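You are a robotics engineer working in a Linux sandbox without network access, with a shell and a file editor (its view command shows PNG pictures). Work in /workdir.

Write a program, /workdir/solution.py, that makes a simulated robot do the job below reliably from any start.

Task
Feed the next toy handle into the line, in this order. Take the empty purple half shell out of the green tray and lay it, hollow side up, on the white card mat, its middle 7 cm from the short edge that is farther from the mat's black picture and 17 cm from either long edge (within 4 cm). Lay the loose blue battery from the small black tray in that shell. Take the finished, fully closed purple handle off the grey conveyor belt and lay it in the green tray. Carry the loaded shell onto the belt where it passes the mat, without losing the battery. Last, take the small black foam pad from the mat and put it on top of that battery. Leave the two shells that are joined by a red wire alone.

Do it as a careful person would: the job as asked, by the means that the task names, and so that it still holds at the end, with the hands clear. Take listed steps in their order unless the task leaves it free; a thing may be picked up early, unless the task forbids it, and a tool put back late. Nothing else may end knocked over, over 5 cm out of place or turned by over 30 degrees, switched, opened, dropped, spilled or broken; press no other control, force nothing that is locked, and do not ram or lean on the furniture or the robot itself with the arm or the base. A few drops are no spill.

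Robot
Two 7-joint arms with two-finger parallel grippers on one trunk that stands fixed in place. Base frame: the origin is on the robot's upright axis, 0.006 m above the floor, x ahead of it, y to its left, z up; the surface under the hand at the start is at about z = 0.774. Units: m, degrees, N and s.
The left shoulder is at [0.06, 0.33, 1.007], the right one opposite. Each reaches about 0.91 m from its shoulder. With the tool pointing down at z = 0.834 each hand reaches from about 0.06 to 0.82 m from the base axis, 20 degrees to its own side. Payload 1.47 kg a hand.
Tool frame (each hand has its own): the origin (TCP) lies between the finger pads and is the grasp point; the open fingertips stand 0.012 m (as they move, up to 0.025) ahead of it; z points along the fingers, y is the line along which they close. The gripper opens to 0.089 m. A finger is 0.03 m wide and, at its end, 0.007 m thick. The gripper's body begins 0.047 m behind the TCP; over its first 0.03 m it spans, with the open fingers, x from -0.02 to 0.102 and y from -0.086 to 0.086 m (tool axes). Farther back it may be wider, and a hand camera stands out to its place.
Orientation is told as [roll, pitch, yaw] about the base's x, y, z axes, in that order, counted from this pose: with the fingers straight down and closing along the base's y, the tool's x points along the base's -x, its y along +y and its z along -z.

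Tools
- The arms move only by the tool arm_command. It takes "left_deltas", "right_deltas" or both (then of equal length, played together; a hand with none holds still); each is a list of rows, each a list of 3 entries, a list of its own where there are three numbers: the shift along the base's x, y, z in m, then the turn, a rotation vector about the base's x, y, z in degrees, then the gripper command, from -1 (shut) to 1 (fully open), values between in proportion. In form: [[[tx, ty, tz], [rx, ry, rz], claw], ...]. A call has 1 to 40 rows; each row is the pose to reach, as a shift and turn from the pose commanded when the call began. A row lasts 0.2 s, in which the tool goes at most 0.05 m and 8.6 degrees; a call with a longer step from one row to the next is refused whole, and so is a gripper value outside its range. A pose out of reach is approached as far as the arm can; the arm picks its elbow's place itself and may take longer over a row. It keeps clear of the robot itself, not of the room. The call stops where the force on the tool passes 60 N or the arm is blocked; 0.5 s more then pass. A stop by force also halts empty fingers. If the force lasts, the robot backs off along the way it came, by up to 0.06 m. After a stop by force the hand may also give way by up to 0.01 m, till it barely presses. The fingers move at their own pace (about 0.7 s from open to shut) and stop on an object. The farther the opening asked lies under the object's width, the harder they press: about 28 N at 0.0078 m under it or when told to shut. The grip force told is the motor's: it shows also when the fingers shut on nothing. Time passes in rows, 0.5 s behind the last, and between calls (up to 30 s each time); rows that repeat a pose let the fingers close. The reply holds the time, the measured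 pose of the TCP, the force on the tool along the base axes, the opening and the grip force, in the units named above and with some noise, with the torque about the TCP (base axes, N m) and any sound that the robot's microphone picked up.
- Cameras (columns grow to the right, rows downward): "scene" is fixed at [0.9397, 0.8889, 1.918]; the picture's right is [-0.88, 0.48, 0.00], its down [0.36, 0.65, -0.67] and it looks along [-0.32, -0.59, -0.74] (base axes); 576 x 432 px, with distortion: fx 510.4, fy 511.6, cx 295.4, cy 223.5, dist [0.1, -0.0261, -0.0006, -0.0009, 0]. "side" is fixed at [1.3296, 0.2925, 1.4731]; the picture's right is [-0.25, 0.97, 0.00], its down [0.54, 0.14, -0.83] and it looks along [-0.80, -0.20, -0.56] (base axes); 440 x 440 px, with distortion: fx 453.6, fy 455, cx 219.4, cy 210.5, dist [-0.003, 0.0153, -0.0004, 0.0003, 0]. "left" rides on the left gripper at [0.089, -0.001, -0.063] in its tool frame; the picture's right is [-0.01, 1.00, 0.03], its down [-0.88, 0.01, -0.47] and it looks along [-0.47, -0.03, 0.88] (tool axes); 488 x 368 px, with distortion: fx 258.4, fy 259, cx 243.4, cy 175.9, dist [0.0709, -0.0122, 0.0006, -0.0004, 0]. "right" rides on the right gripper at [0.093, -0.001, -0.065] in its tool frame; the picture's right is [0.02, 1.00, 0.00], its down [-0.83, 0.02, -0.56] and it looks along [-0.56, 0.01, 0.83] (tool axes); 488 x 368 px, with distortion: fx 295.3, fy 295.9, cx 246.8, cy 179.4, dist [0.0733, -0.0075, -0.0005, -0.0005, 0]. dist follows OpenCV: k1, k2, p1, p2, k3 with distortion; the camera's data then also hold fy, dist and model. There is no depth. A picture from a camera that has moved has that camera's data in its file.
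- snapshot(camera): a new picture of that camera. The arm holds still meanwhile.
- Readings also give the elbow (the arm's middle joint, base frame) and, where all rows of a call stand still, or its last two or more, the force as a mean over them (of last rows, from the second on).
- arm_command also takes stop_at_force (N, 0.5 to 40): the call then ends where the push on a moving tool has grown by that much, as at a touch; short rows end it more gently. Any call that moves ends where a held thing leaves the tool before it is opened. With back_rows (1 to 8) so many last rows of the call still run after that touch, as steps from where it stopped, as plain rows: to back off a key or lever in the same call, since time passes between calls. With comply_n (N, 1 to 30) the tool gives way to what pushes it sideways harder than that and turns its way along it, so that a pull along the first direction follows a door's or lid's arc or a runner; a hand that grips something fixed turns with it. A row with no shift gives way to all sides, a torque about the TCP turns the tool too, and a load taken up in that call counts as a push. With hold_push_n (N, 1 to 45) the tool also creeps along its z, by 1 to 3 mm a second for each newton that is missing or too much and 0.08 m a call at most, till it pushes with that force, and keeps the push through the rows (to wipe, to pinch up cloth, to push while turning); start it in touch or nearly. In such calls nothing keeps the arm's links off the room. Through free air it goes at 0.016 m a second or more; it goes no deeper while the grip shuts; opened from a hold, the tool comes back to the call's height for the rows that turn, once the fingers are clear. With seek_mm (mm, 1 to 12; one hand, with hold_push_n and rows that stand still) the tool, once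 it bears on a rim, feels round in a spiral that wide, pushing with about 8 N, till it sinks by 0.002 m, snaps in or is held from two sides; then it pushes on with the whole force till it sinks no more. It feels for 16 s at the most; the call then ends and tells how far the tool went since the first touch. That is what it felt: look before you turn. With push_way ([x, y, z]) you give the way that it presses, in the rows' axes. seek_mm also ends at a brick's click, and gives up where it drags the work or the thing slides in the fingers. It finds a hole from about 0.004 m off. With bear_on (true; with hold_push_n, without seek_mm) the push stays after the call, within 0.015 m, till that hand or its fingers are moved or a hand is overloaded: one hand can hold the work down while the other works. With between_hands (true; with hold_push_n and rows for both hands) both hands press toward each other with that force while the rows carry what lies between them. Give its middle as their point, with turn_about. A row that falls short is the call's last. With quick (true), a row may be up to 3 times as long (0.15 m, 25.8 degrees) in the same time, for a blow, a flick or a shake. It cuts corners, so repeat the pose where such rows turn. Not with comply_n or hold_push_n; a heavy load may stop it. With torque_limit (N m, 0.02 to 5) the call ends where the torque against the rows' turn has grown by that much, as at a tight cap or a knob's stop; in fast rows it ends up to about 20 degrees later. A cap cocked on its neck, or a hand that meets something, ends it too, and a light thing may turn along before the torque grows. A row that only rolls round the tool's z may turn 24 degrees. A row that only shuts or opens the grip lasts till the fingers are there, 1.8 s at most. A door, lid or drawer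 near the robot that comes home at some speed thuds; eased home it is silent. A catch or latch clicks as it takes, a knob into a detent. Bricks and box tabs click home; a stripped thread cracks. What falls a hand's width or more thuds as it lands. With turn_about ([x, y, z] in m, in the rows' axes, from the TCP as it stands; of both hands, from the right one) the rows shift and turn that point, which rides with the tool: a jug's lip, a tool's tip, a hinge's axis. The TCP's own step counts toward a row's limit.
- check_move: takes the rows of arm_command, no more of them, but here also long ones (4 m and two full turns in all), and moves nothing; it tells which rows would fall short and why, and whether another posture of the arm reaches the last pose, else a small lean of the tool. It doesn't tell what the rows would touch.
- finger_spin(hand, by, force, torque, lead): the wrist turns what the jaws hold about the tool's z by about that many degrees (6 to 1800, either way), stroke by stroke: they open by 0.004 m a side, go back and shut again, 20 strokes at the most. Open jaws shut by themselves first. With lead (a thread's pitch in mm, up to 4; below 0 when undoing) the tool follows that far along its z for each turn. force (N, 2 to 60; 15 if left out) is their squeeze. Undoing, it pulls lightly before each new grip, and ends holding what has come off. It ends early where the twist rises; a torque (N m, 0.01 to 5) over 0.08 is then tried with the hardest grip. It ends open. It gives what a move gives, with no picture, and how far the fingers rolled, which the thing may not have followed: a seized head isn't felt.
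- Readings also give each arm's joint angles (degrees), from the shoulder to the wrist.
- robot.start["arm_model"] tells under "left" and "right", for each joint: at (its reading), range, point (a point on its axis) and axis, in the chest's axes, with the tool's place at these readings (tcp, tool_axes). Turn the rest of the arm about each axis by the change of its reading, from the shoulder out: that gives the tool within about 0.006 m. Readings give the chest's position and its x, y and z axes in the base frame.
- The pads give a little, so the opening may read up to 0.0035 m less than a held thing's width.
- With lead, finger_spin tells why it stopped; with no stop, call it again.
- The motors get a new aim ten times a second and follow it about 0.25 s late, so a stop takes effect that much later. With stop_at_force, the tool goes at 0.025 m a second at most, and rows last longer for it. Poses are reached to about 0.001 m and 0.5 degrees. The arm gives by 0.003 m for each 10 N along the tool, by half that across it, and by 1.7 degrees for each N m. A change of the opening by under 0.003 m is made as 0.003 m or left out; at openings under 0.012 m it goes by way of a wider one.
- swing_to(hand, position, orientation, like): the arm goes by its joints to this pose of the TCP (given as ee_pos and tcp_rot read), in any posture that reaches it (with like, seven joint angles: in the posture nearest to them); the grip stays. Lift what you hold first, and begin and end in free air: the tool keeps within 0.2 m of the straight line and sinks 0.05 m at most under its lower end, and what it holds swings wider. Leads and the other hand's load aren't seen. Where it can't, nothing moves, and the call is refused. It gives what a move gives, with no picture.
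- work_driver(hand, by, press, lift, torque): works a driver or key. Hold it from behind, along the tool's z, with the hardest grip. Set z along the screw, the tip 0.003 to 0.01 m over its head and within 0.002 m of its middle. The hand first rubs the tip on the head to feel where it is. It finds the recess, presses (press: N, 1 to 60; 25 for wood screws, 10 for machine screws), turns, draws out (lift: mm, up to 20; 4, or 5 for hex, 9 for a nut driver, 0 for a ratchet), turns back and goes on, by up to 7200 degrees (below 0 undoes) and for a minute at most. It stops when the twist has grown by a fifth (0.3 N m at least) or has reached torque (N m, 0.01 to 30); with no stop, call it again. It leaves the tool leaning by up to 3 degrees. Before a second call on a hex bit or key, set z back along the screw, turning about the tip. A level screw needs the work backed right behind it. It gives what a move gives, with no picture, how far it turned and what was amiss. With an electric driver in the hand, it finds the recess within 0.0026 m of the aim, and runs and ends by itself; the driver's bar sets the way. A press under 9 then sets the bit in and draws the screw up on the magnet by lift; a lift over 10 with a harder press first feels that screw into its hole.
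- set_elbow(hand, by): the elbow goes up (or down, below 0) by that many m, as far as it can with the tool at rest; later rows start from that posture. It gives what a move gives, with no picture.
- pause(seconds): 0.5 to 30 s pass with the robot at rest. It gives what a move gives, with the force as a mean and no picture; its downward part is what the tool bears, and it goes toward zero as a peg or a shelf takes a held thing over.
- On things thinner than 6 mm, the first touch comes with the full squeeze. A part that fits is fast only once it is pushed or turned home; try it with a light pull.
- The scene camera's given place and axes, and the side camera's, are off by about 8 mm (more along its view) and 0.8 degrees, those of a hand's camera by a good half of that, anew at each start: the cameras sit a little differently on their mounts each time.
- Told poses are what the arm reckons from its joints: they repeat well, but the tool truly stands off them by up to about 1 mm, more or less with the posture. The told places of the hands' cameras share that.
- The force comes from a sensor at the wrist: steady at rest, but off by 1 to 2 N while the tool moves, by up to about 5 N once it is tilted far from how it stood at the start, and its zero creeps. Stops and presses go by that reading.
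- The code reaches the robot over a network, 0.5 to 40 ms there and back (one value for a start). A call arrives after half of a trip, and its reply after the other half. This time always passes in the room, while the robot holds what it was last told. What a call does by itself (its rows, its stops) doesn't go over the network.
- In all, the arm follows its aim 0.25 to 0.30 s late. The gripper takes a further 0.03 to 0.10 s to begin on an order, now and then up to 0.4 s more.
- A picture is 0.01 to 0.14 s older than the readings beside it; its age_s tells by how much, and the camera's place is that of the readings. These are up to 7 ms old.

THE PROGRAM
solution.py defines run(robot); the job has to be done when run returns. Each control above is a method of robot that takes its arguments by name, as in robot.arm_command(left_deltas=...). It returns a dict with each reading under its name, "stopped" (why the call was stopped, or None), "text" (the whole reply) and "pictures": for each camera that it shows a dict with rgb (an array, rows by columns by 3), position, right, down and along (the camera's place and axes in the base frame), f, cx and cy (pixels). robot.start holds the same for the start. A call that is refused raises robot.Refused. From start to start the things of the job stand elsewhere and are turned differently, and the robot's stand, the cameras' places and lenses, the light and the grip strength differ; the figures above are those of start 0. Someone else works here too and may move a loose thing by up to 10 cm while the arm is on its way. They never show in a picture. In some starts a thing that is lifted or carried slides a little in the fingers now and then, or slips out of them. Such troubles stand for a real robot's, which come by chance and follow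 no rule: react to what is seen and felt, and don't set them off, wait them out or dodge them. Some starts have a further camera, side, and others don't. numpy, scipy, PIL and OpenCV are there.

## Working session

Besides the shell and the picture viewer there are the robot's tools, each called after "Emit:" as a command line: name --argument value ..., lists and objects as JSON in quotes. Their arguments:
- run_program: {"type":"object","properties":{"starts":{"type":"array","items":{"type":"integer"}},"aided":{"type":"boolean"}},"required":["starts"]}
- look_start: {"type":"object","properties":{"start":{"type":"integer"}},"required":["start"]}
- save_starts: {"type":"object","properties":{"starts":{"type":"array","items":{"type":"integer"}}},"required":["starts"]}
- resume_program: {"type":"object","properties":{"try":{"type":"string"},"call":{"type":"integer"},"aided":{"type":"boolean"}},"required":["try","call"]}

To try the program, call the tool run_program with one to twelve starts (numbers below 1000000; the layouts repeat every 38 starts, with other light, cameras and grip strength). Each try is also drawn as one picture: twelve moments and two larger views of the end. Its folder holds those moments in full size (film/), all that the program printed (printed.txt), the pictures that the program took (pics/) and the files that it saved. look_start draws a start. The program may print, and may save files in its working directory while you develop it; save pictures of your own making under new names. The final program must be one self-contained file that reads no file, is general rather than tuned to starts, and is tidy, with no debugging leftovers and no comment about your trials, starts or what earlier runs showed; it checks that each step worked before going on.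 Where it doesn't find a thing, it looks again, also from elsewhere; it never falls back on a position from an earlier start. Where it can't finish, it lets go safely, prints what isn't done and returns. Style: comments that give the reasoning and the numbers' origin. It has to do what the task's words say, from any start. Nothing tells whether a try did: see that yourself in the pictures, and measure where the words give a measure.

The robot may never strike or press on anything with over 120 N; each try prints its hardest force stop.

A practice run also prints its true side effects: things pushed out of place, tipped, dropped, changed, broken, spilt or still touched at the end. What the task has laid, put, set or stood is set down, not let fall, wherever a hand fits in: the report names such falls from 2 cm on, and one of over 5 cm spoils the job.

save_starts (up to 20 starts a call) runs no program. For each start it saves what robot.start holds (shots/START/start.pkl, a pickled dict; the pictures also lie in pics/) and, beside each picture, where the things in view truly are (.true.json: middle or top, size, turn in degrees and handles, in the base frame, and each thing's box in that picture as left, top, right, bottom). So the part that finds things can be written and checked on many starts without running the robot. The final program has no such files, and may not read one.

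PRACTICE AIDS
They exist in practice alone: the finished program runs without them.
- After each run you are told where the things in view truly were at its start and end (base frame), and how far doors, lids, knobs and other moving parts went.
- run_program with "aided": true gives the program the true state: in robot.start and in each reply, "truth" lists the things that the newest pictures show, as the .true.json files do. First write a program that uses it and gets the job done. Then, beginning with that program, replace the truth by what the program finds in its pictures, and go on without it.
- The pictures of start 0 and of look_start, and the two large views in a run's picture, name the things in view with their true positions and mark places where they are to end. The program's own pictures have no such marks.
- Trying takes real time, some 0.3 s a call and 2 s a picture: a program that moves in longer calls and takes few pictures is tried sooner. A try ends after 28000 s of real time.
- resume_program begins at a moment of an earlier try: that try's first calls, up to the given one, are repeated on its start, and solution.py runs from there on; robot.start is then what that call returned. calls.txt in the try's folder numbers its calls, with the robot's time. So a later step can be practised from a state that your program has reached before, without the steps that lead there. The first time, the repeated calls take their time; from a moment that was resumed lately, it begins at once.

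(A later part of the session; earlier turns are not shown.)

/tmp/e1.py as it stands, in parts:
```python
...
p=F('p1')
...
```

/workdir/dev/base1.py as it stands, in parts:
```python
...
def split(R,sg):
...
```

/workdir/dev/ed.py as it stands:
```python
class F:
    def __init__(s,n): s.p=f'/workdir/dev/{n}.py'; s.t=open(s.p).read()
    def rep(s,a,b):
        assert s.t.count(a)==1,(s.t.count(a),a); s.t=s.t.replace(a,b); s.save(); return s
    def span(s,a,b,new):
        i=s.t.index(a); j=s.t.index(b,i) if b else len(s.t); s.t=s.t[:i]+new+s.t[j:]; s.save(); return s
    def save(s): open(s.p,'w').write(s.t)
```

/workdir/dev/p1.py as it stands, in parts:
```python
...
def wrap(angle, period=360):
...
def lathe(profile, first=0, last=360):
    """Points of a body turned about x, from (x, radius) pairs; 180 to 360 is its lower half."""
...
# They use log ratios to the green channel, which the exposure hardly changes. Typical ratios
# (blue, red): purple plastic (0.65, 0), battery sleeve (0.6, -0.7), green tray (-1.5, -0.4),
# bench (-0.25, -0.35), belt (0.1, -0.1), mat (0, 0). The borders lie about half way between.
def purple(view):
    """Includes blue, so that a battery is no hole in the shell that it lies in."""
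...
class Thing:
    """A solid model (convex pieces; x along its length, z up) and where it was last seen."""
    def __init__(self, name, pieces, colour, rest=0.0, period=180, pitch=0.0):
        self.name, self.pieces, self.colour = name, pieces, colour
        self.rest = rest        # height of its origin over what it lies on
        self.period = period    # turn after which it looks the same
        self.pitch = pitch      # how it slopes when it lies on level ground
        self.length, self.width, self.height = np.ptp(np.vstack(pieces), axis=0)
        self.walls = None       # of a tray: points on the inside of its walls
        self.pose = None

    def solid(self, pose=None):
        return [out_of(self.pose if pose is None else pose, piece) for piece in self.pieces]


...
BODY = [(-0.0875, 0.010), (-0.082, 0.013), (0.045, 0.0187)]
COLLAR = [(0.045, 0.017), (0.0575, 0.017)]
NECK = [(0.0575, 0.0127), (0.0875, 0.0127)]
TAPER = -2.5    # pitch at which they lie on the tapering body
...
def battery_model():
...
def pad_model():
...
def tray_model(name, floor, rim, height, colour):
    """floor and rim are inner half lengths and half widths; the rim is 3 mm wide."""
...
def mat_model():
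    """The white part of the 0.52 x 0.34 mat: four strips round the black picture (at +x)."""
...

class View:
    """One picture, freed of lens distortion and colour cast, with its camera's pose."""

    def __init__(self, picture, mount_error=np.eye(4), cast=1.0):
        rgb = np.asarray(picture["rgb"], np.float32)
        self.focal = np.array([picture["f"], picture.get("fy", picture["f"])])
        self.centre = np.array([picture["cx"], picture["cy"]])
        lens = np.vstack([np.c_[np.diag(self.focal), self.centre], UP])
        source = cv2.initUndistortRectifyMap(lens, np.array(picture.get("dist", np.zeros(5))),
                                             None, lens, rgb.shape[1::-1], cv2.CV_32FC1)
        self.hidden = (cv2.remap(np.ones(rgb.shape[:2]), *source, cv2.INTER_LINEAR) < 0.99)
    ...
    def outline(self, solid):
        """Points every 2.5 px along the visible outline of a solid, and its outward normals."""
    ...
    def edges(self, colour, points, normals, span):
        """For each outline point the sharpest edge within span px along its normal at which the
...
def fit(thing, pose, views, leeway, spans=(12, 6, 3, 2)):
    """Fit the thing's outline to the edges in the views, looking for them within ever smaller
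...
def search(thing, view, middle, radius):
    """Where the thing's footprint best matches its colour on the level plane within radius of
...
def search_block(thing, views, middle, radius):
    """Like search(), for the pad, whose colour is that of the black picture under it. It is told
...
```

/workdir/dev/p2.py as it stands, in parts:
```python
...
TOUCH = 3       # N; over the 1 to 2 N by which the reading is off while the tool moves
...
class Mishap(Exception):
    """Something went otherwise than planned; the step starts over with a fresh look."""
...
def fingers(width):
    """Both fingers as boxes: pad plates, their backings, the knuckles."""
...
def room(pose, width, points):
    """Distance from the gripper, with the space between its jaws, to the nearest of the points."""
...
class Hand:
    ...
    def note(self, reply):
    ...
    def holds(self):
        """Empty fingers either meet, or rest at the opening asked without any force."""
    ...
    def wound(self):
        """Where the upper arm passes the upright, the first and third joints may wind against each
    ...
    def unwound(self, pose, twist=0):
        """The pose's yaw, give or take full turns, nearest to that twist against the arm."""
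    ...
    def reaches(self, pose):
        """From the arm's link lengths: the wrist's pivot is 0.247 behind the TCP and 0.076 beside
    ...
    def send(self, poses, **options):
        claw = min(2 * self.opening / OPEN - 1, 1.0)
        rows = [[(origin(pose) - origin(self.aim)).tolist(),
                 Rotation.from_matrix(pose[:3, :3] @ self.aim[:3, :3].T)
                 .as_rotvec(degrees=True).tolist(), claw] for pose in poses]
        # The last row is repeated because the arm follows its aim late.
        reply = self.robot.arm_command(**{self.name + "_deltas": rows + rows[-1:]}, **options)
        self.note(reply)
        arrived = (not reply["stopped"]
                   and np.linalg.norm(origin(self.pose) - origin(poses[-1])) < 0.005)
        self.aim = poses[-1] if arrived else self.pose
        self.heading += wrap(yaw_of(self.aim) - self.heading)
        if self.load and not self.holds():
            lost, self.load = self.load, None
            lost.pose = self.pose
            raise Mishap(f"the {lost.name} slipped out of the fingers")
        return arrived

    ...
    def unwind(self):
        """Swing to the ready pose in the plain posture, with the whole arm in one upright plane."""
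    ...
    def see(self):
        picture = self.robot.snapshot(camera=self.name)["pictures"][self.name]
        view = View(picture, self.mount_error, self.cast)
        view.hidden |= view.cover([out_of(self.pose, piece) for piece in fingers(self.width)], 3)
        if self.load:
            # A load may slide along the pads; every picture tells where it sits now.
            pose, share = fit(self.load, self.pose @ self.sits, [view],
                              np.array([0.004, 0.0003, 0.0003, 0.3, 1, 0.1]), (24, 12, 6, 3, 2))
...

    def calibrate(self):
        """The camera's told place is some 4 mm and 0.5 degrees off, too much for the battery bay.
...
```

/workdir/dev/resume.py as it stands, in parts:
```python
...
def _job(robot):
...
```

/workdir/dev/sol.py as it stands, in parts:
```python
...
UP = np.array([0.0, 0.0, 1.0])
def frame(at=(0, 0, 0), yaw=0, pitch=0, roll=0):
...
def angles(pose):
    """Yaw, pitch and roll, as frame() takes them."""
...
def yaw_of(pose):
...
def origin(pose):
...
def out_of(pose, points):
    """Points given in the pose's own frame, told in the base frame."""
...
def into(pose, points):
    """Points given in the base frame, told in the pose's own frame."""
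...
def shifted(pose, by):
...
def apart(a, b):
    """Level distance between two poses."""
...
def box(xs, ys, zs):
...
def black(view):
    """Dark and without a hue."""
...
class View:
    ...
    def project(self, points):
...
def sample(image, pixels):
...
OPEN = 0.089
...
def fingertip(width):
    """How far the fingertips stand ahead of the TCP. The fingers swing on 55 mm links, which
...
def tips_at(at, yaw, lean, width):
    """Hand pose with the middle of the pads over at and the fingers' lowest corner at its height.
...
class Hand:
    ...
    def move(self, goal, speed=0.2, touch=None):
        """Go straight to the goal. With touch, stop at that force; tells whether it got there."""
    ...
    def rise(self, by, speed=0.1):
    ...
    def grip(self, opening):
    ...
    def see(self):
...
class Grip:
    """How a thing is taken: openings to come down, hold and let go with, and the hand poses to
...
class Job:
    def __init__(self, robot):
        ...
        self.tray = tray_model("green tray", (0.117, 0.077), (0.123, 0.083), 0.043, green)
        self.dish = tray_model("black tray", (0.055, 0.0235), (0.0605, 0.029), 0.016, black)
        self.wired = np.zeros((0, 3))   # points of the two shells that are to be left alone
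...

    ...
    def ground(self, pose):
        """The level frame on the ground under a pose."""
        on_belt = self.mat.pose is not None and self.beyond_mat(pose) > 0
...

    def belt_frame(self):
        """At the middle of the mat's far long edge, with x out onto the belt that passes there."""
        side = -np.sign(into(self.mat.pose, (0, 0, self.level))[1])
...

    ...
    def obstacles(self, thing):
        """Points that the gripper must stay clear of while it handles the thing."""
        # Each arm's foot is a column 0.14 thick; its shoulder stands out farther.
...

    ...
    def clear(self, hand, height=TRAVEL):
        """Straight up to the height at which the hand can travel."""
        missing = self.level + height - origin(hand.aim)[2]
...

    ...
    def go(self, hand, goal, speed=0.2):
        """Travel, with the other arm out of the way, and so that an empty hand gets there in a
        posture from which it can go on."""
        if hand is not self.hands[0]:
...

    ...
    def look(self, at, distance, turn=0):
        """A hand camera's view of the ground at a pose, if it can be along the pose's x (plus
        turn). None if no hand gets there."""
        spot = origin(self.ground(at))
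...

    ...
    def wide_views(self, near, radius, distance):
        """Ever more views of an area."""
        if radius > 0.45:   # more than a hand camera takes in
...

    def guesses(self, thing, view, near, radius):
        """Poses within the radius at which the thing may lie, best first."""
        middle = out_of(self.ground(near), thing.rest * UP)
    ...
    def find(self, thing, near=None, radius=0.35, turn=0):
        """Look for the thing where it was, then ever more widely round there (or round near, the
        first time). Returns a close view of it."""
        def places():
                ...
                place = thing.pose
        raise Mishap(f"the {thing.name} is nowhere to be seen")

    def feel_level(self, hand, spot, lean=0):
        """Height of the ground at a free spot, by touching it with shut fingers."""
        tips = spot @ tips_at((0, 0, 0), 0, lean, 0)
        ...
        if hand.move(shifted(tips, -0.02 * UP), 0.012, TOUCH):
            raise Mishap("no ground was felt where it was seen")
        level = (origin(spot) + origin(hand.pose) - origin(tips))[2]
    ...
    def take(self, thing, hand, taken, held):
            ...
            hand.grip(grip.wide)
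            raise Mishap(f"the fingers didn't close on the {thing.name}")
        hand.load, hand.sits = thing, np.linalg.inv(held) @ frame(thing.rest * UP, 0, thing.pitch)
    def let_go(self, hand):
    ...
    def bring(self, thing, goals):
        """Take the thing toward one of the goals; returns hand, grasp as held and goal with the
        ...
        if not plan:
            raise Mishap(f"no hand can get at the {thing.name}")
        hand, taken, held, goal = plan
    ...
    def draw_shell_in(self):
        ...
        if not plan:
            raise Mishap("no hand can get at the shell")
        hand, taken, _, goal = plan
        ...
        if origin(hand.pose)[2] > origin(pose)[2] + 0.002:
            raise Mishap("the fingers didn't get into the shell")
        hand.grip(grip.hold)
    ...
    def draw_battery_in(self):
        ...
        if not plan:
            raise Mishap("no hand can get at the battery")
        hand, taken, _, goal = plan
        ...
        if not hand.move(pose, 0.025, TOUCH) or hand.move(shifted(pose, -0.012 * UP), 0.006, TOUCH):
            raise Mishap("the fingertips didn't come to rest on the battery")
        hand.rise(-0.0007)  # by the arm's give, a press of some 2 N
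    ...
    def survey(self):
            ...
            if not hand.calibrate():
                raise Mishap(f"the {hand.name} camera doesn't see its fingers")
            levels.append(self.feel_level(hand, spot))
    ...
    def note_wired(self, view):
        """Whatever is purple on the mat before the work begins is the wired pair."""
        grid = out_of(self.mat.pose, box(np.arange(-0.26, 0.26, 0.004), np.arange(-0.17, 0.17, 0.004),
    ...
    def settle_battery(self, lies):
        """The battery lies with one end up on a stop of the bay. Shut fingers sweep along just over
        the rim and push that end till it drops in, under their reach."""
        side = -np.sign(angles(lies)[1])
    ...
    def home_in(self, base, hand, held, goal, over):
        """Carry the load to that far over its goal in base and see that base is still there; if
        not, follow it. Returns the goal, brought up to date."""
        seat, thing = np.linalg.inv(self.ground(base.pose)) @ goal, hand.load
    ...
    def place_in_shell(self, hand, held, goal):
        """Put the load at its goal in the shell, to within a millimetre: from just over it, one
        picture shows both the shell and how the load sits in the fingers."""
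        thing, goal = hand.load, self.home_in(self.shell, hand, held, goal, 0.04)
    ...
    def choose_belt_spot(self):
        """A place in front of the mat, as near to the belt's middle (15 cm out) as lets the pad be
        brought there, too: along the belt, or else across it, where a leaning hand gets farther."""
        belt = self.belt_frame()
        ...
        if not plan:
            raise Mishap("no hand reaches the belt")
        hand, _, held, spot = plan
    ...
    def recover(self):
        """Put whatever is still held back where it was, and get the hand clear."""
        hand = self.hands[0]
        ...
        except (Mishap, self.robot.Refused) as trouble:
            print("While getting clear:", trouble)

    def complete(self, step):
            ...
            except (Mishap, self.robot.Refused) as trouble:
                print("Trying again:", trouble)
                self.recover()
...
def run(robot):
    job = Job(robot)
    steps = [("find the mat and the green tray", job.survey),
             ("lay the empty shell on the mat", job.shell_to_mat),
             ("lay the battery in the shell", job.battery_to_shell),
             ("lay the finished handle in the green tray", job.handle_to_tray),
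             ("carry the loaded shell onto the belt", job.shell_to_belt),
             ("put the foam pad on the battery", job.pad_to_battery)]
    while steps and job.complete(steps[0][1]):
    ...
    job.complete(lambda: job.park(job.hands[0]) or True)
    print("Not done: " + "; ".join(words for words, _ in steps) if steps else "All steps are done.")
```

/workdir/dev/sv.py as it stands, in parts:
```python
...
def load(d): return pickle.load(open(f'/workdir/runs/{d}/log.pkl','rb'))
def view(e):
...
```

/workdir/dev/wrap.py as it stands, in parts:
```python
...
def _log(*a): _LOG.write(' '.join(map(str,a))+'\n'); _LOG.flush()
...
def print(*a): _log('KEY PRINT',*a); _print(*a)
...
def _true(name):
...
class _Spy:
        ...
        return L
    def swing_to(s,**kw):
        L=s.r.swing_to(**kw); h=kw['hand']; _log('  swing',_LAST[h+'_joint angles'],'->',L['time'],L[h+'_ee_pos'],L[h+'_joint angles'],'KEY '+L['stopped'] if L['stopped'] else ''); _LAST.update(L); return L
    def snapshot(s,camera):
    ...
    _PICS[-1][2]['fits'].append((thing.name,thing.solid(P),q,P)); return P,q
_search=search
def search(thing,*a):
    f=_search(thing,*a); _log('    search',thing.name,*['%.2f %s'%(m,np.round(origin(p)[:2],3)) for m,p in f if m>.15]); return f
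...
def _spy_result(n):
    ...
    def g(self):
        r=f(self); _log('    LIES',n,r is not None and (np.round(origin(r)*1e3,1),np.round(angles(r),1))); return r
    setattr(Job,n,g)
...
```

View /workdir/runs/024_start3811/film.png

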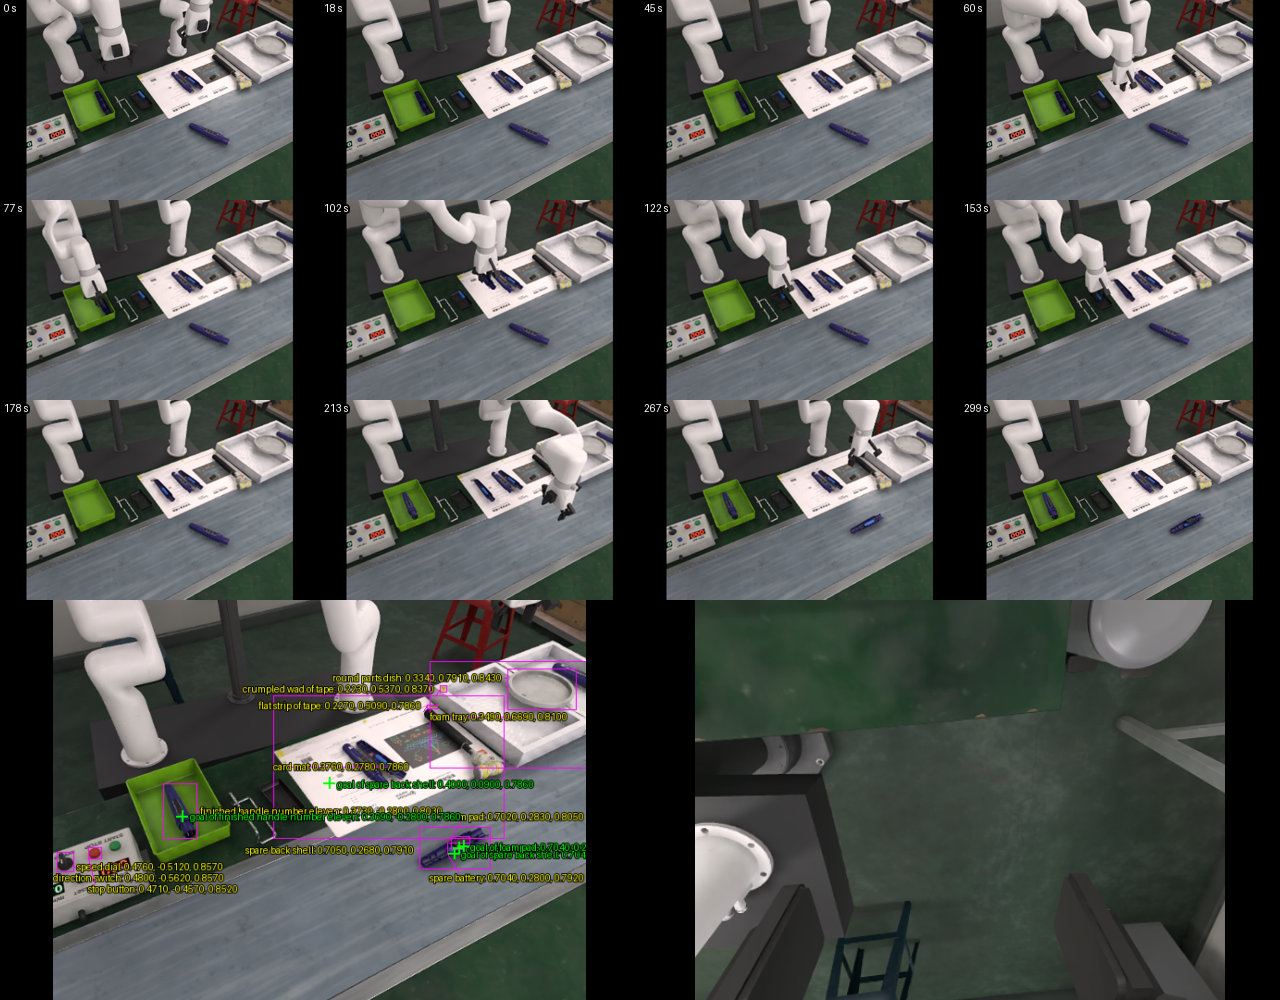

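```bash
cd /workdir && cat > tmp/h2.py <<'EOF'
import sys,glob; sys.path.insert(0,'/workdir/dev')
from sv import *
import collections
R=collections.defaultdict(list); ims=[]
for d in sorted(glob.glob('/workdir/runs/02[04]_*'))+sorted(glob.glob('/workdir/runs/01[78]_*')):
    d=d.split('/')[-1]
    for k,e in enumerate(load(d)):
        c,tag,x=e
        if 'hand' not in x: continue
        if x['load']=='pad':
            v=view(e); P=out_of(x['hand'],box((-.005,0,.005),(0,),(0.006-fingertip(x['width']),)))
            print(d,k,np.round(angles(x['hand'])[1]),np.round(sample(black(v),v.project(P)[None])[0],1),np.round(sample(v.light,v.project(P)[None])[0],1),np.round(sample(np.hypot(v.blue,v.red),v.project(P)[None])[0],2))
        if x['load'] or not tag.endswith('find/look'): continue
        f=[f for f in x['fits'] if f[0] in('shell','handle') and f[2]>.7]
        if not f: continue
        n,_,q,P=f[-1]; v=view(e)
        g=out_of(P,box(np.arange(-.07,.04,.001),(-.011,-.009,-.007,.007,.009,.011),(0 if n=='shell' else .008,))).reshape(-1,6,3)
        L=sample(v.light,v.project(g)); a,b=L[:,:3].mean(1),L[:,3:].mean(1)
        s=[np.abs(2*p[3:-3]-p[:-6]-p[6:]).mean() for p in (a,b)]
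        R[n+' '+tag.split('/')[0]].append((round(min(s),3),round(max(s),3)))
for k,v in R.items(): v=np.array(v); print(k,len(v),np.percentile(v[:,0],[0,10,50,90,100]).round(3),np.percentile(v[:,1],[0,10,50,90,100]).round(3))
EOF
python3 tmp/h2.py
```

```text
020_start1005 34 0.0 [1.6 1.5 1.6] [-2.3 -2.3 -2.2] [0.03 0.04 0.03]
020_start2007 34 -0.0 [1.5 1.5 1.3] [-2.5 -2.5 -2.4] [0.04 0.03 0.07]
020_start2008 34 -30.0 [1.4 1.5 1.3] [-1.8 -1.7 -1.6] [0.06 0.04 0.06]
020_start2009 34 -0.0 [1.6 1.6 1.6] [-2.4 -2.3 -2.1] [0.03 0.03 0.03]
020_start2012 36 0.0 [1.7 1.4 1.6] [-2.5 -2.5 -2.3] [0.01 0.05 0.03]
024_start3801 34 0.0 [1.7 1.2 1.5] [-2.7 -2.7 -2.8] [0.02 0.07 0.04]
024_start3803 34 0.0 [1.4 1.6 1.3] [-2.7 -2.7 -2.5] [0.05 0.03 0.06]
024_start3804 34 -0.0 [1.6 1.4 1. ] [-2.6 -2.6 -2.4] [0.03 0.05 0.1 ]
024_start3805 34 0.0 [1.2 1.5 1.1] [-2.7 -2.7 -2.5] [0.08 0.04 0.09]
024_start3805 39 0.0 [1.1 1.2 1. ] [-2.7 -2.5 -2.6] [0.08 0.08 0.1 ]
024_start3806 36 -0.0 [1.2 1.5 1.7] [-2.7 -2.7 -2.8] [0.08 0.03 0.01]
024_start3807 34 0.0 [1.1 1.  1.3] [-2.3 -2.3 -2.2] [0.09 0.11 0.06]
024_start3808 32 -0.0 [1.6 1.2 1.3] [-2.6 -2.5 -2.4] [0.03 0.07 0.07]
024_start3808 37 -0.0 [1.6 1.6 1.3] [-2.3 -2.3 -1.9] [0.02 0.03 0.06]
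024_start3809 32 0.0 [1.4 1.5 1.8] [-2.3 -2.1 -2.1] [0.05 0.04 0.01]
024_start3810 34 0.0 [1.5 1.3 1.7] [-2.3 -2.3 -2.2] [0.04 0.06 0.01]
024_start3811 36 0.0 [1.2 1.1 1.1] [-2.1 -2.1 -1.9] [0.07 0.08 0.08]
017_start0 34 0.0 [1.2 1.4 1.4] [-2.7 -2.6 -2.4] [0.08 0.05 0.05]
017_start13 31 -0.0 [1.4 1.5 1.5] [-2.2 -2.2 -2.1] [0.05 0.04 0.04]
017_start15 33 0.0 [1.4 1.5 1.6] [-2.5 -2.5 -2.3] [0.06 0.04 0.02]
017_start24 33 0.0 [1.8 1.4 1.4] [-2.2 -2.2 -2. ] [0.01 0.05 0.06]
017_start30 33 -0.0 [1.6 1.6 1.6] [-2.3 -2.4 -2.2] [0.02 0.03 0.03]
017_start35 35 -0.0 [1.7 1.6 1.6] [-2.5 -2.7 -2.5] [0.02 0.02 0.03]
017_start35 43 0.0 [1.2 1.4 1.6] [-2.6 -2.7 -2.5] [0.08 0.05 0.03]
017_start37 35 0.0 [1.7 1.6 1.7] [-2.3 -2.2 -1.9] [0.02 0.02 0.02]
018_start1000 36 -0.0 [1.4 1.5 1.6] [-2.3 -2.3 -2.1] [0.05 0.04 0.03]
018_start1001 31 0.0 [1.5 1.6 1.1] [-2.4 -2.3 -2.1] [0.04 0.03 0.08]
018_start1002 49 0.0 [1.7 1.7 1.8] [-2.1 -2.1 -2. ] [0.01 0.02 0.01]
018_start1003 37 0.0 [1.7 1.2 1.5] [-2.6 -2.4 -2.3] [0.02 0.07 0.04]
018_start1004 31 0.0 [1.5 1.5 1.4] [-2.3 -2.4 -2.1] [0.04 0.04 0.05]
shell shell_to_mat 102 [0.105 0.127 0.178 0.248 0.298] [0.139 0.163 0.212 0.271 0.342]
shell battery_to_shell 33 [0.125 0.153 0.178 0.21  0.239] [0.158 0.176 0.223 0.273 0.329]
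handle handle_to_tray 76 [0.005 0.01  0.019 0.028 0.04 ] [0.014 0.022 0.035 0.086 0.215]
shell shell_to_belt 67 [0.102 0.139 0.174 0.26  0.311] [0.154 0.177 0.226 0.285 0.353]
shell pad_to_battery 40 [0.095 0.109 0.152 0.178 0.23 ] [0.155 0.18  0.205 0.239 0.274]
```

```bash
cd /workdir && cat > dev/x3.py <<'EOF'
def _run(robot):
    j=_job(robot); M=j.mat.pose; B=j.belt_frame()
    def true():
        t=_T['foam pad']; return frame(t['centre'],yaw_of(_true('pad')))
    def ht(): return round((_T['foam pad']['top_z']-_T['foam pad']['centre'][2])*2e3,1)
    j.look(M@frame((.1,0,0)),.3); j.still_there=lambda t,v:True; hand=j.hands[0]; hand.holds=lambda:True
    home=j.ground(frame((.68,.1,0)))
    for hold,lean in [(h,s) for h,s in [(.0103,30),(.0103,20),(.0103,12),(.0103,0),(.0095,30),(.0072,30),(.0072,12),(.0072,0)] for _ in range(3)]:
        j.pad.pose=true(); j.grips[j.pad].hold=.010 if ht()<12.5 else .007
        if apart(j.pad.pose,home)>.05:
            hand,held,goal=j.bring(j.pad,[home]); j.go(hand,shifted(goal@held,.001*UP)); j.let_go(hand); hand.grip(OPEN); hand.see()
        g=j.ground(true()); g=min((g,g@frame(yaw=180)),key=lambda p:abs(yaw_of(p)))@tips_at((0,0,.0027),0,lean,.014)
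        hand.move(shifted(g,.02*UP)); hand.grip(.028); hand.move(g,.05); P=true(); h0=ht(); hand.grip(hold); a=(hand.width,hand.squeeze); hand.rise(.02); fs=[robot.pause(seconds=.5)[hand.name+'_finger_force'] for _ in range(8)]; hand.rise(-.0175,.03); hand.see(); b=(hand.width,hand.squeeze); Q=true(); h1=ht()
        hand.grip(.024)
        hand.rise(.03); hand.grip(OPEN); hand.see()
        _log('KEY',hold,lean,a,fs,b,'in hand',np.round(into(P,origin(Q))*1e3),h0,h1,'after',np.round(into(P,origin(true()))*1e3),ht())
        if origin(true())[2]>j.level+.02: break
def _judge(s): pass
EOF
dev/mk wrap resume x3
```

```text
1159 dev/sol.py
```

Emit:
resume_program --try "024_start3808" --call 141 --aided true

```text
start 3808: the program ran to its end; ended at 718 s after 476 calls; force stops 0; side effects: none; picture: runs/028_start3808/film.png
truly, at the start (base frame, m): spare back shell middle [0.436, -0.234, 0.793], turned -95.0 degrees; card mat top [0.434, 0.255, 0.785], turned -91.0 degrees; spare battery middle [0.413, -0.063, 0.792], turned 91.0 degrees; finished handle number eleven middle [0.763, 0.088, 0.799], turned -58.0 degrees; shell tray top [0.417, -0.292, 0.785], turned -95.0 degrees; conveyor belt top [0.757, 0.193, 0.782], turned -93.0 degrees; foam pad middle [0.482, 0.346, 0.791]; toy handle number one power button middle [0.458, 0.181, 0.808], slid to -0.0 (shut 0.0, open 0.001); toy handle number one mode button middle [0.442, 0.181, 0.807], slid to -0.0 (shut 0.0, open 0.001); toy handle number one plus button middle [0.429, 0.18, 0.807], slid to -0.0 (shut 0.0, open 0.001); toy handle number one minus button middle [0.416, 0.18, 0.806], slid to -0.0 (shut 0.0, open 0.001); front shell middle [0.435, 0.18, 0.796], turned -88.0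 degrees; battery lead middle [0.413, 0.202, 0.795]; battery middle [0.452, 0.225, 0.796], turned -84.0 degrees; toy handle number one middle [0.44, 0.224, 0.792], turned -84.0 degrees; wire tool rest middle [0.45, -0.145, 0.81], turned -92.0 degrees
truly, at the end (base frame, m): spare back shell middle [0.736, 0.3, 0.79], turned -1.0 degrees; card mat top [0.434, 0.255, 0.785], turned -91.0 degrees; spare battery middle [0.736, 0.31, 0.792], turned 179.0 degrees; finished handle number eleven middle [0.42, -0.292, 0.802], turned -95.0 degrees; shell tray top [0.417, -0.292, 0.785], turned -95.0 degrees; conveyor belt top [0.757, 0.193, 0.782], turned -93.0 degrees; foam pad middle [0.674, 0.108, 0.79]; toy handle number one power button middle [0.458, 0.181, 0.808], slid to -0.0 (shut 0.0, open 0.001); main switch middle [0.418, -0.641, 0.856], turned to 45.0 degrees (shut -45.0, open 45.0); direction switch middle [0.42, -0.591, 0.856], turned to -30.0 degrees (shut -30.0, open 30.0); front shell middle [0.435, 0.18, 0.796], turned -88.0 degrees; battery middle [0.452, 0.225, 0.796], turned -84.0 degrees; emergency stop knob middle [0.469, -0.638, 0.867], slid to 0.0 (shut 0.0, open 0.008); speed dial middle [0.423, -0.541, 0.856], turned to 0.0 degrees (shut -90.0, open 90.0); toy handle number one middle [0.44, 0.224, 0.792], turned -84.0 degrees; stop button middle [0.425, -0.486, 0.851], slid to -0.0 (shut 0.0, open 0.004)
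truly, parts that move: toy handle number one power button slides from 0 (shut) to 1 (open) mm: -0 at the start, -0 to -0 on the way, -0 at the end; toy handle number one mode button slides from 0 (shut) to 1 (open) mm: -0 at the start, -0 to -0 on the way, -0 at the end; toy handle number one plus button slides from 0 (shut) to 1 (open) mm: -0 at the start, -0 to -0 on the way, -0 at the end; toy handle number one minus button slides from 0 (shut) to 1 (open) mm: -0 at the start, -0 to -0 on the way, -0 at the end; main switch turns from -45 (shut) to 45 (open) degrees: 45 at the start, 45 to 45 on the way, 45 at the end; direction switch turns from -30 (shut) to 30 (open) degrees: -30 at the start, -30 to -30 on the way, -30 at the end; emergency stop knob slides from 0 (shut) to 8 (open) mm: 0 at the start, 0 to 0 on the way, 0 at the end; speed dial turns from -90 (shut) to 90 (open) degrees: 0 at the start, 0 to 0 on the way, 0 at the end
```

```bash
cd /workdir && grep KEY runs/028*/log.txt | cut -c1-220
```

```text
KEY 0.0103 30 (0.0099, 1.0) [0.2, 0.2, 0.5, 1.1, 0.4, 1.0, 0.8, 0.3] (0.0099, 0.7) in hand [0. 0. 3.] 14.0 16.0 after [0. 0. 0.] 14.0
KEY 0.0103 30 (0.0109, 0.2) [0.5, 0.0, 0.6, 0.2, 0.6, 0.2, 0.4, 0.6] (0.0109, 0.0) in hand [-1. -0.  2.] 14.0 16.0 after [-1. -0.  0.] 14.0
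KEY 0.0103 30 (0.0099, 0.1) [0.7, 0.2, 0.4, 0.7, 0.8, 0.7, 0.4, 0.0] (0.0099, 0.1) in hand [0. 0. 3.] 14.0 14.0 after [ 0. -1.  0.] 14.0
KEY 0.0103 20 (0.0104, 0.9) [0.6, 0.2, 0.6, 0.3, 0.5, 0.6, 0.3, 0.2] (0.0104, 0.5) in hand [1. 0. 3.] 14.0 14.0 after [-0.  1.  0.] 14.0
KEY 0.0103 20 (0.0099, 0.5) [0.8, 0.4, 0.0, 0.5, 0.8, 0.6, 0.0, 0.0] (0.0099, 0.6) in hand [0. 0. 2.] 14.0 16.0 after [-1. -0.  0.] 14.0
KEY 0.0103 20 (0.0099, 0.7) [0.2, 0.4, 0.5, 0.5, 0.4, 0.6, 0.4, 0.5] (0.0099, 0.3) in hand [0. 0. 2.] 14.0 16.0 after [-0.  1.  0.] 14.0
KEY 0.0103 12 (0.0104, 1.1) [0.6, 0.2, 0.4, 0.6, 0.1, 0.2, 0.8, 0.3] (0.0104, 0.3) in hand [1. 0. 3.] 14.0 14.0 after [0. 0. 0.] 14.0
KEY 0.0103 12 (0.0109, 0.5) [0.2, 0.2, 0.5, 0.2, 0.4, 0.5, 0.4, 0.5] (0.0109, 0.6) in hand [ 0. -1.  3.] 14.0 14.0 after [ 1. -1.  0.] 14.0
KEY 0.0103 12 (0.0104, 0.2) [0.8, 0.7, 0.0, 0.6, 0.1, 0.1, 1.1, 0.0] (0.0104, 0.4) in hand [0. 0. 3.] 14.0 14.0 after [0. 0. 0.] 14.0
KEY 0.0103 0 (0.0099, 1.0) [0.7, 0.6, 1.0, 1.0, 1.8, 1.2, 0.8, 1.1] (0.0099, 1.1) in hand [-1. -0.  3.] 14.0 14.0 after [-1. -0.  0.] 14.0
KEY 0.0103 0 (0.0099, 0.8) [1.1, 0.7, 1.8, 0.7, 0.8, 0.9, 0.7, 0.8] (0.0099, 1.3) in hand [0. 0. 3.] 14.0 14.0 after [0. 0. 0.] 14.0
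KEY 0.0103 0 (0.0099, 0.8) [1.8, 1.0, 0.7, 1.3, 0.7, 0.9, 1.4, 0.8] (0.0099, 0.7) in hand [0. 0. 3.] 14.0 14.0 after [0. 0. 0.] 14.0
KEY 0.0095 30 (0.0096, 1.1) [0.1, 0.6, 0.3, 1.0, 0.0, 0.5, 1.1, 1.4] (0.0096, 0.3) in hand [1. 0. 2.] 14.0 14.0 after [0. 0. 0.] 14.0
KEY 0.0095 30 (0.0091, 0.9) [0.9, 0.6, 0.3, 0.5, 1.0, 0.7, 0.5, 0.7] (0.0091, 0.9) in hand [0. 0. 2.] 14.0 14.0 after [0. 0. 0.] 14.0
KEY 0.0095 30 (0.0099, 0.6) [0.5, 0.6, 0.4, 0.3, 0.3, 0.7, 0.3, 0.7] (0.0099, 0.2) in hand [0. 0. 3.] 14.0 14.0 after [0. 0. 0.] 14.0
KEY 0.0072 30 (0.0077, 0.9) [1.3, 1.5, 1.8, 1.2, 1.2, 1.2, 1.7, 0.9] (0.0077, 1.3) in hand [ 0. -1.  2.] 14.0 16.0 after [ 0. -1.  0.] 14.0
KEY 0.0072 30 (0.0072, 0.7) [1.1, 1.1, 0.7, 0.9, 1.0, 1.1, 0.9, 1.0] (0.0072, 1.2) in hand [0. 0. 3.] 14.0 14.0 after [0. 0. 0.] 14.0
KEY 0.0072 30 (0.0067, 1.5) [1.4, 1.3, 1.6, 1.5, 1.2, 1.2, 1.1, 1.4] (0.0067, 1.6) in hand [0. 0. 2.] 14.0 16.0 after [1. 0. 0.] 14.0
KEY 0.0072 12 (0.0077, 1.6) [1.6, 1.6, 1.5, 1.6, 1.7, 1.4, 2.1, 1.5] (0.0077, 1.9) in hand [0. 0. 2.] 14.0 16.0 after [0. 0. 0.] 14.0
KEY 0.0072 12 (0.0077, 1.7) [1.7, 1.8, 2.3, 1.4, 1.7, 2.0, 1.6, 1.9] (0.0077, 1.8) in hand [ 0. -1.  2.] 14.0 14.0 after [ 1. -1.  0.] 14.0
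KEY 0.0072 12 (0.008, 0.9) [1.5, 1.6, 1.9, 2.1, 2.0, 1.0, 2.0, 1.8] (0.0077, 2.0) in hand [ 0. -1.  3.] 14.0 14.0 after [0. 0. 0.] 14.0
KEY 0.0072 0 (0.0077, 2.4) [2.3, 2.4, 2.4, 2.1, 2.4, 2.2, 2.0, 2.7] (0.0077, 2.3) in hand [0. 0. 2.] 14.0 16.0 after [0. 0. 0.] 14.0
KEY 0.0072 0 (0.004, 7.6) [7.5, 7.1, 7.3, 7.3, 7.0, 7.7, 7.6, 7.6] (0.004, 8.3) in hand [0. 0. 2.] 14.0 16.0 after [0. 0. 0.] 14.0
KEY 0.0072 0 (0.004, 8.3) [1.6, 2.5, 2.1, 2.5, 2.1, 1.7, 2.1, 1.9] (0.008, 2.2) in hand [0. 0. 3.] 14.0 14.0 after [-1. -0.  0.] 14.0
```

```bash
cd /workdir && dev/lg 028_start3808 4,24 120; python3 - <<'EOF'
import json,glob,numpy as np
for s in (0,3,8,11,14):
  for f in sorted(glob.glob(f'/workdir/shots/{s}/pics/*.true.json')):
    J=json.load(open(f)); J=J if isinstance(J,list) else J.get('things',J)
    p=[t for t in J if t['name']=='foam pad']
    if p: print(s,p[0]); break
EOF
```

```text
snap 2 left look
 l 227.9 n 21 [.4696 .3376 .9123] [65 0 0] w .0888 .1 F [-.8 -.2 -.3] 
 l 229.7 n 6 [.4818 .3462 .8945] [103 0 0] w .0888 .1 F [-.7 .2 .1] 
 l 230.6 n 2 [.481 .3462 .857] [103 0 0] w .0888 .0 F [-.4 .0 .0] 
snap 3 left bring/take/hover
 l 232.0 n 2 [.481 .3463 .8571] [103 0 0] w .0403 .0 F [-.7 -.2 .0] 
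 l 233.0 n 2 [.4815 .3462 .8527] [103 0 0] w .0403 .1 F [-.6 .2 .0] 
 l 235.5 n 10 [.4821 .3467 .8122] [103 0 0] w .0403 .1 F [-.9 -.2 .1] T 
 l 237.1 n 2 [.4821 .3467 .8125] [103 0 0] w .0077 3.0 F [-.9 -.2 .8] 
 l 238.4 n 4 [.4819 .346 .8546] [103 0 0] w .0077 3.3 F [-.9 -.1 .2] 
 l 241.9 n 14 [.6798 .1006 .854] [0 0 0] w .0077 3.1 F [-1.2 .3 -.2] 
 l 243.1 n 3 [.6793 .1003 .811] [0 0 0] w .0077 2.6 F [-.8 -.1 -.2] 
 l 244.3 n 2 [.6793 .1003 .8105] [0 0 0] w .0232 .0 F [-.9 -.2 -.2] 
 l 245.8 n 5 [.6793 .1002 .8409] [0 0 0] w .0232 .0 F [-1.0 .0 -.2] 
 l 247.4 n 2 [.6793 .1002 .8409] [0 0 0] w .0888 .0 F [-1.0 .0 -.2] 
snap 4 left 
 l 249.4 n 7 [.6676 .107 .8343] [-12 -30 0] w .0888 .1 F [-.8 1.3 1.0] 
 l 250.7 n 2 [.6677 .107 .8343] [-12 -30 0] w .028 .1 F [-.7 1.2 1.1] 
 l 252.1 n 4 [.6678 .1074 .8138] [-11 -30 0] w .0275 .1 F [-1.0 1.4 1.0] 
 l 253.2 n 2 [.6678 .1074 .8138] [-11 -30 0] w .0099 1.0 F [-.8 1.4 1.0] 
 l 254.4 n 3 [.6677 .1078 .8341] [-11 -30 0] w .0099 .8 F [-1.0 1.1 1.0] 
0 {'name': 'foam pad', 'centre': [0.485, 0.333, 0.781], 'corners': [[0.495, 0.317, 0.784], [0.488, 0.351, 0.784], [0.474, 0.348, 0.779], [0.482, 0.314, 0.779]], 'top_z': 0.786, 'box': [362, 170, 389, 185]}
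3 {'name': 'foam pad', 'centre': [0.433, 0.351, 0.784], 'corners': [[0.446, 0.337, 0.787], [0.434, 0.37, 0.787], [0.42, 0.365, 0.782], [0.433, 0.332, 0.782]], 'top_z': 0.79, 'box': [366, 166, 398, 186]}
8 {'name': 'foam pad', 'centre': [0.482, 0.346, 0.791], 'corners': [[0.493, 0.331, 0.793], [0.485, 0.365, 0.793], [0.471, 0.361, 0.788], [0.48, 0.327, 0.788]], 'top_z': 0.796, 'box': [368, 150, 402, 169]}
11 {'name': 'foam pad', 'centre': [0.411, 0.375, 0.791], 'corners': [[0.424, 0.361, 0.794], [0.411, 0.394, 0.794], [0.398, 0.388, 0.789], [0.411, 0.356, 0.789]], 'top_z': 0.797, 'box': [356, 17, 407, 54]}
14 {'name': 'foam pad', 'centre': [0.401, 0.368, 0.791], 'corners': [[0.414, 0.354, 0.794], [0.401, 0.387, 0.794], [0.388, 0.382, 0.789], [0.401, 0.349, 0.789]], 'top_z': 0.797, 'box': [356, 100, 385, 121]}
```

```bash
cd /workdir/dev && mkdir -p bak && cp p1.py p2.py p3.py bak/ && python3 - <<'EOF'
from ed import F
p=F('p1')
p.rep('from itertools import product\n','from collections import namedtuple\nfrom itertools import islice, product\n')
p.rep('''        self.walls = None       # of a tray: points on the inside of its walls
''','''        self.walls = None       # points that fingers have to stay clear of
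''')
p.span('def shell_model():','def battery_model','''def skin(first=0):
    """Points all over the profile, a centimetre apart along it."""
    xs = np.linspace(-0.0875, 0.0875, 19)
    return lathe(zip(xs, np.interp(xs, *np.transpose(BODY + COLLAR + NECK))), first)


def shell_model():
    # The neck is made of strips because one looks through its open end.
    neck = [lathe(NECK, first, first + 45) for first in range(180, 360, 45)]
    shell = Thing("shell", [lathe(BODY, 180), lathe(COLLAR, 180)] + neck, purple, RIM, 360, TAPER)
    shell.walls = skin(180) - 0.002 * UP    # fingertips may come down right to the rim
    return shell


def handle_model():
    handle = Thing("handle", [lathe(BODY), lathe(COLLAR), lathe(NECK)], purple, RIM, 360, TAPER)
    handle.walls = skin()
    return handle


''')
p.rep('''BAY = 0.012 ''','''RIM = 0.0168    # height of their axis then, and so of the shell's rim
BAY = 0.012 ''')
p.rep('''def peaks(values, spacing):''','''def ribbed(view, pose):
    """Whether one looks into a shell, rather than on the smooth outside of a shell or handle.
    Along both sides of the inside, ribs make the brightness ripple by 10 % or more; outside it is
    4 % at most. The buttons of a handle lie along one line only."""
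    lines = box(np.arange(-0.07, 0.04, 0.001), (-0.011, -0.009, -0.007, 0.007, 0.009, 0.011), (0,))
    light = sample(view.light, view.project(out_of(pose, lines))[None]).reshape(-1, 2, 3).mean(2)
    return np.abs(2 * light[3:-3] - light[:-6] - light[6:]).mean(axis=0).min() > 0.07


def peaks(values, spacing):''')

p=F('p2')
p.rep('''class Hand:
''','''class Grip:
    """A way to take a thing that is width across: the openings to come down (wide), hold (holds,
    tried in turn) and let go (loose) with, and the hand poses to choose from, best first, in a
    level frame on the ground under the thing. With turn 90 the jaws close on its ends. By default
    the tips stop 2.7 mm over the ground: clear of it, yet under the battery's widest line."""

    def __init__(self, width, wide, loose, holds=(0,), shifts=(0,), leans=(0,), skews=(0,), turn=0,
                 height=0.0027):
        self.width, self.wide, self.loose, self.holds = width, wide, loose, holds
        choices = sorted(product(shifts, leans, skews, (0, 180)),
                         key=lambda c: 1.2 * shifts.index(c[0]) + leans.index(c[1]) + abs(c[2]) / 5)
        # Skewed jaws swing the thing into line as they close, so it is then held without skew.
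        self.poses = [[frame(yaw=turn) @ tips_at((shift, 0, height), flip + yaw, lean, width)
                       for yaw in (skew, 0)] for shift, lean, skew, flip in choices]


LEANS = (0, 12, -10, 20, 30)
ASIDE = (0, 0.008, -0.008, 0.015, -0.015)   # up to half a finger's width
SHELL_SIDES = Grip(0.036, 0.052, 0.046, shifts=(0.005, -0.015, 0.025), leans=LEANS)
# Leaning, so that only a corner of the finger dips in, 3.5 mm deep, between the bay's two ribs.
SHELL_WALL = Grip(0.002, 0.010, 0.010, leans=(15, -15, 20, 25, 30), height=RIM - 0.0035)
HANDLE_SIDES = Grip(0.035, 0.070, 0.050, shifts=(0, -0.02, -0.04),
                    leans=(0, 15, -10, 25, 35, 43, 50), skews=(0, -15, 15, -30, 30))
# Opened to 21 mm the fingers just fit into the black tray; 17 mm frees the cell over the shell.
BATTERY_UPRIGHT = Grip(0.014, 0.021, 0.017)
BATTERY_SIDES = Grip(0.014, 0.021, 0.017, leans=LEANS)
BATTERY_ENDS = Grip(0.050, 0.060, 0.056, shifts=ASIDE, turn=90)
BATTERY_BACK = Grip(0.007, 0.007, 0.007, height=0.020)
OVER_RIM = Grip(0, 0, 0, height=RIM + 0.004)
# Foam that is squeezed by much more than 3 mm jumps when it is let go. The second opening is for
# a pad that stands on its narrow face.
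PAD_SIDES = Grip(0.0144, 0.028, 0.022, holds=(0.0118, 0.0087), leans=LEANS)
PAD_ENDS = Grip(0.035, 0.048, 0.042, holds=(0.031,), shifts=ASIDE, leans=LEANS, turn=90)

# The thing goes from the ground frame start to the ground frame goal; taken and held are the
# hand's poses in these two frames.
Plan = namedtuple("Plan", "thing grip hand start taken goal held")


class Hand:
''')
p.span('    def holds(self):','    def wound','''    def holds(self):
        """Empty fingers either meet, or rest at the opening asked with 0.3 N at most. Foam may push
        back with little more, which noise can hide, so a low reading is taken again."""
        for _ in range(12):
            if self.squeeze > 0.35:
                return self.width > 0.002
            self.note(self.robot.pause(seconds=0.5))
        return False

''')
p.rep('''        if self.load:
            # A load may slide along the pads; every picture tells where it sits now.
            pose, share = fit(self.load, self.pose @ self.sits, [view],
                              np.array([0.004, 0.0003, 0.0003, 0.3, 1, 0.1]), (24, 12, 6, 3, 2))
            if share > 0.6 and self.load.name == "battery":
                self.sits = np.linalg.inv(self.pose) @ pose
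            view''','''        if self.load and self.load.colour is blue:
            # The battery may slide along the pads, and its bay leaves only 2.5 mm to either side.
            pose, share = fit(self.load, self.pose @ self.sits, view,
                              (0.004, 0.0003, 0.0003, 0.3, 1, 0.1), (24, 12, 6, 3, 2))
            if share > 0.6:
                self.sits = np.linalg.inv(self.pose) @ pose
        if self.load:
            view''')
p.rep('''        seen, share = fit(tips, view.pose, [view], np.repeat([0.004, 0.45], 3), (28, 16, 8, 4, 2, 2))
''','''        seen, share = fit(tips, view.pose, view, np.repeat([0.004, 0.45], 3), (28, 16, 8, 4, 2, 2))
''')
p=F('p1')
p.span('def fit(thing','def ribbed','''def fit(thing, pose, view, leeway, spans=(12, 6, 3, 2)):
    """Fit the thing's outline to the edges in the view, looking for them within ever smaller
    spans (px). leeway tells how far each of x, y, z, yaw, pitch and roll may well be off the given
    pose; a seventh unknown takes up the blur that makes every outline a little wide or narrow.
    Returns the pose and the share of the visible outline that lies on an edge."""
    def posed(step):
        change = step[:6] * leeway
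        return pose @ frame(change[:3], *change[3:])

    def misses(step):
        return ((view.project(out_of(posed(step), own)) - edge) * normals).sum(1) + 0.4 * step[6]

    step = np.zeros(7)
    for span in spans:
        points, normals = view.outline(thing.solid(posed(step)))
        if len(points) < 8:
            return pose, 0.0
        own = into(posed(step), points)
        edge, sure = view.edges(thing.colour, points, normals, span)
        for _ in range(4):
            # Gauss-Newton with Cauchy weights. Neighbouring points err alike, so all of them
            # together count as 40 measurements, each good to a quarter of the span.
            miss = misses(step)
            slopes = np.array([misses(step + 0.01 * unit) - miss for unit in np.eye(7)]) / 0.01
            weights = sure / (1 + (3 * miss / span) ** 2) * 40 / len(miss) / (span / 4) ** 2
            step -= np.linalg.solve(slopes * weights @ slopes.T + np.eye(7),
                                    slopes * weights @ miss + step)
    return posed(step), np.mean((np.abs(misses(step)) < 1.8) & (sure > 0.4))


''')
EOF
cat > p3.py <<'EOF'


# -------------------------------------------------------------------------------------------- job

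SHELL_SPOT = (-0.26 + 0.07, 0, 0)   # in the mat's frame: 7 cm from the edge away from the picture
PICTURE = (0.1, 0, 0)               # about the middle of the mat's black picture
MAT_EDGE = 0.17                     # from the mat's middle line to a long edge
TRAVEL = 0.11   # TCP over the bench: tips and load then clear the tray wall and the wire rest
CARRY = 0.07    # the same over mat and belt, where nothing stands higher than the hammer (0.034)
HOVER = 0.045   # over a grasp, where the camera sees all of the thing between the fingers
ROUNDS = 9      # of looking and doing that a step gets; it needs up to four without a mishap


class Job:
    def __init__(self, robot):
        self.robot = robot
        self.troubles = (Mishap, robot.Refused, ValueError, cv2.error)
        self.hands = [Hand(robot, "left"), Hand(robot, "right")]     # the one at work comes first
        self.level = self.belt_level = 0.774    # as told, until they are measured
        self.mat, self.pad = mat_model(), pad_model()
        self.shell, self.handle, self.battery = shell_model(), handle_model(), battery_model()
        self.tray = tray_model("green tray", (0.117, 0.077), (0.123, 0.083), 0.043, green)
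        self.dish = tray_model("black tray", (0.055, 0.0235), (0.0605, 0.029), 0.016, black)
        self.wired = np.zeros((0, 3))   # points of the two shells that are to be left alone
        self.belt_spot = None
        self.last_taken = None          # the plan by which a thing was last picked up

    # ---- where things are

    def belt_frame(self):
        """At the middle of the mat's far long edge, with x out onto the belt that passes there."""
        side = -np.sign(into(self.mat.pose, (0, 0, self.level))[1])
        return self.mat.pose @ frame((0, side * MAT_EDGE, 0), side * 90)

    def on_belt(self, pose):
        return self.mat.pose is not None and into(self.belt_frame(), origin(pose))[0] > 0

    def ground(self, pose):
        """The level frame on the ground under a pose."""
        height = self.belt_level if self.on_belt(pose) else self.level
        return frame((*origin(pose)[:2], height), yaw_of(pose))

    def under(self, thing):
        """The level frame that the thing lies on: the ground, or the shell's rim."""
        on_rim = thing is not self.shell and self.shell.covers(thing.pose)
        return shifted(self.ground(thing.pose), on_rim * RIM * UP)

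    def walls(self, things, but):
        """Points of the wired pair and of these things, as far as they have been seen."""
        return np.vstack([self.wired] + [out_of(thing.pose, thing.walls) for thing in things
                                         if thing is not but and thing.pose is not None])

    def may_be(self, thing, pose):
        """Whether something that looks like the thing can be it, going by where it is. The wired
        pair has shells and a battery, too, and shell and handle have one footprint."""
        others = self.walls((self.shell, self.handle) if thing.colour is purple else (), thing)
        if thing.colour in (purple, blue) and np.mean(thing.gaps(pose, others) < 0.007) > 0.4:
            return False
        return thing is not self.handle or thing.pose is not None or self.on_belt(pose)

    def obstacles(self, thing):
        """Points that the gripper must stay clear of while it handles the thing."""
        # Each arm's foot is a column 0.14 thick; its shoulder stands out farther.
        column = lathe([(z, 0.07 if z < 0.19 else 0.11) for z in np.arange(0, 0.3, 0.03)])[:, ::-1]
        return np.vstack([self.walls((self.tray, self.dish, self.shell, self.handle), thing)]
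                         + [column + (*hand.shoulder[:2], self.level) for hand in self.hands])

    def free_places(self, thing):
        """Ground frames on the mat or the belt where the thing would have room for a finger on
        either side, the nearest first."""
        start, obstacles = self.ground(thing.pose), self.obstacles(thing)
        for shift in sorted(box((0, -0.06, 0.06, -0.12, 0.12), np.arange(-0.12, 0.13, 0.01), (0,)),
                            key=np.linalg.norm):
            place = self.ground(start @ frame(shift))
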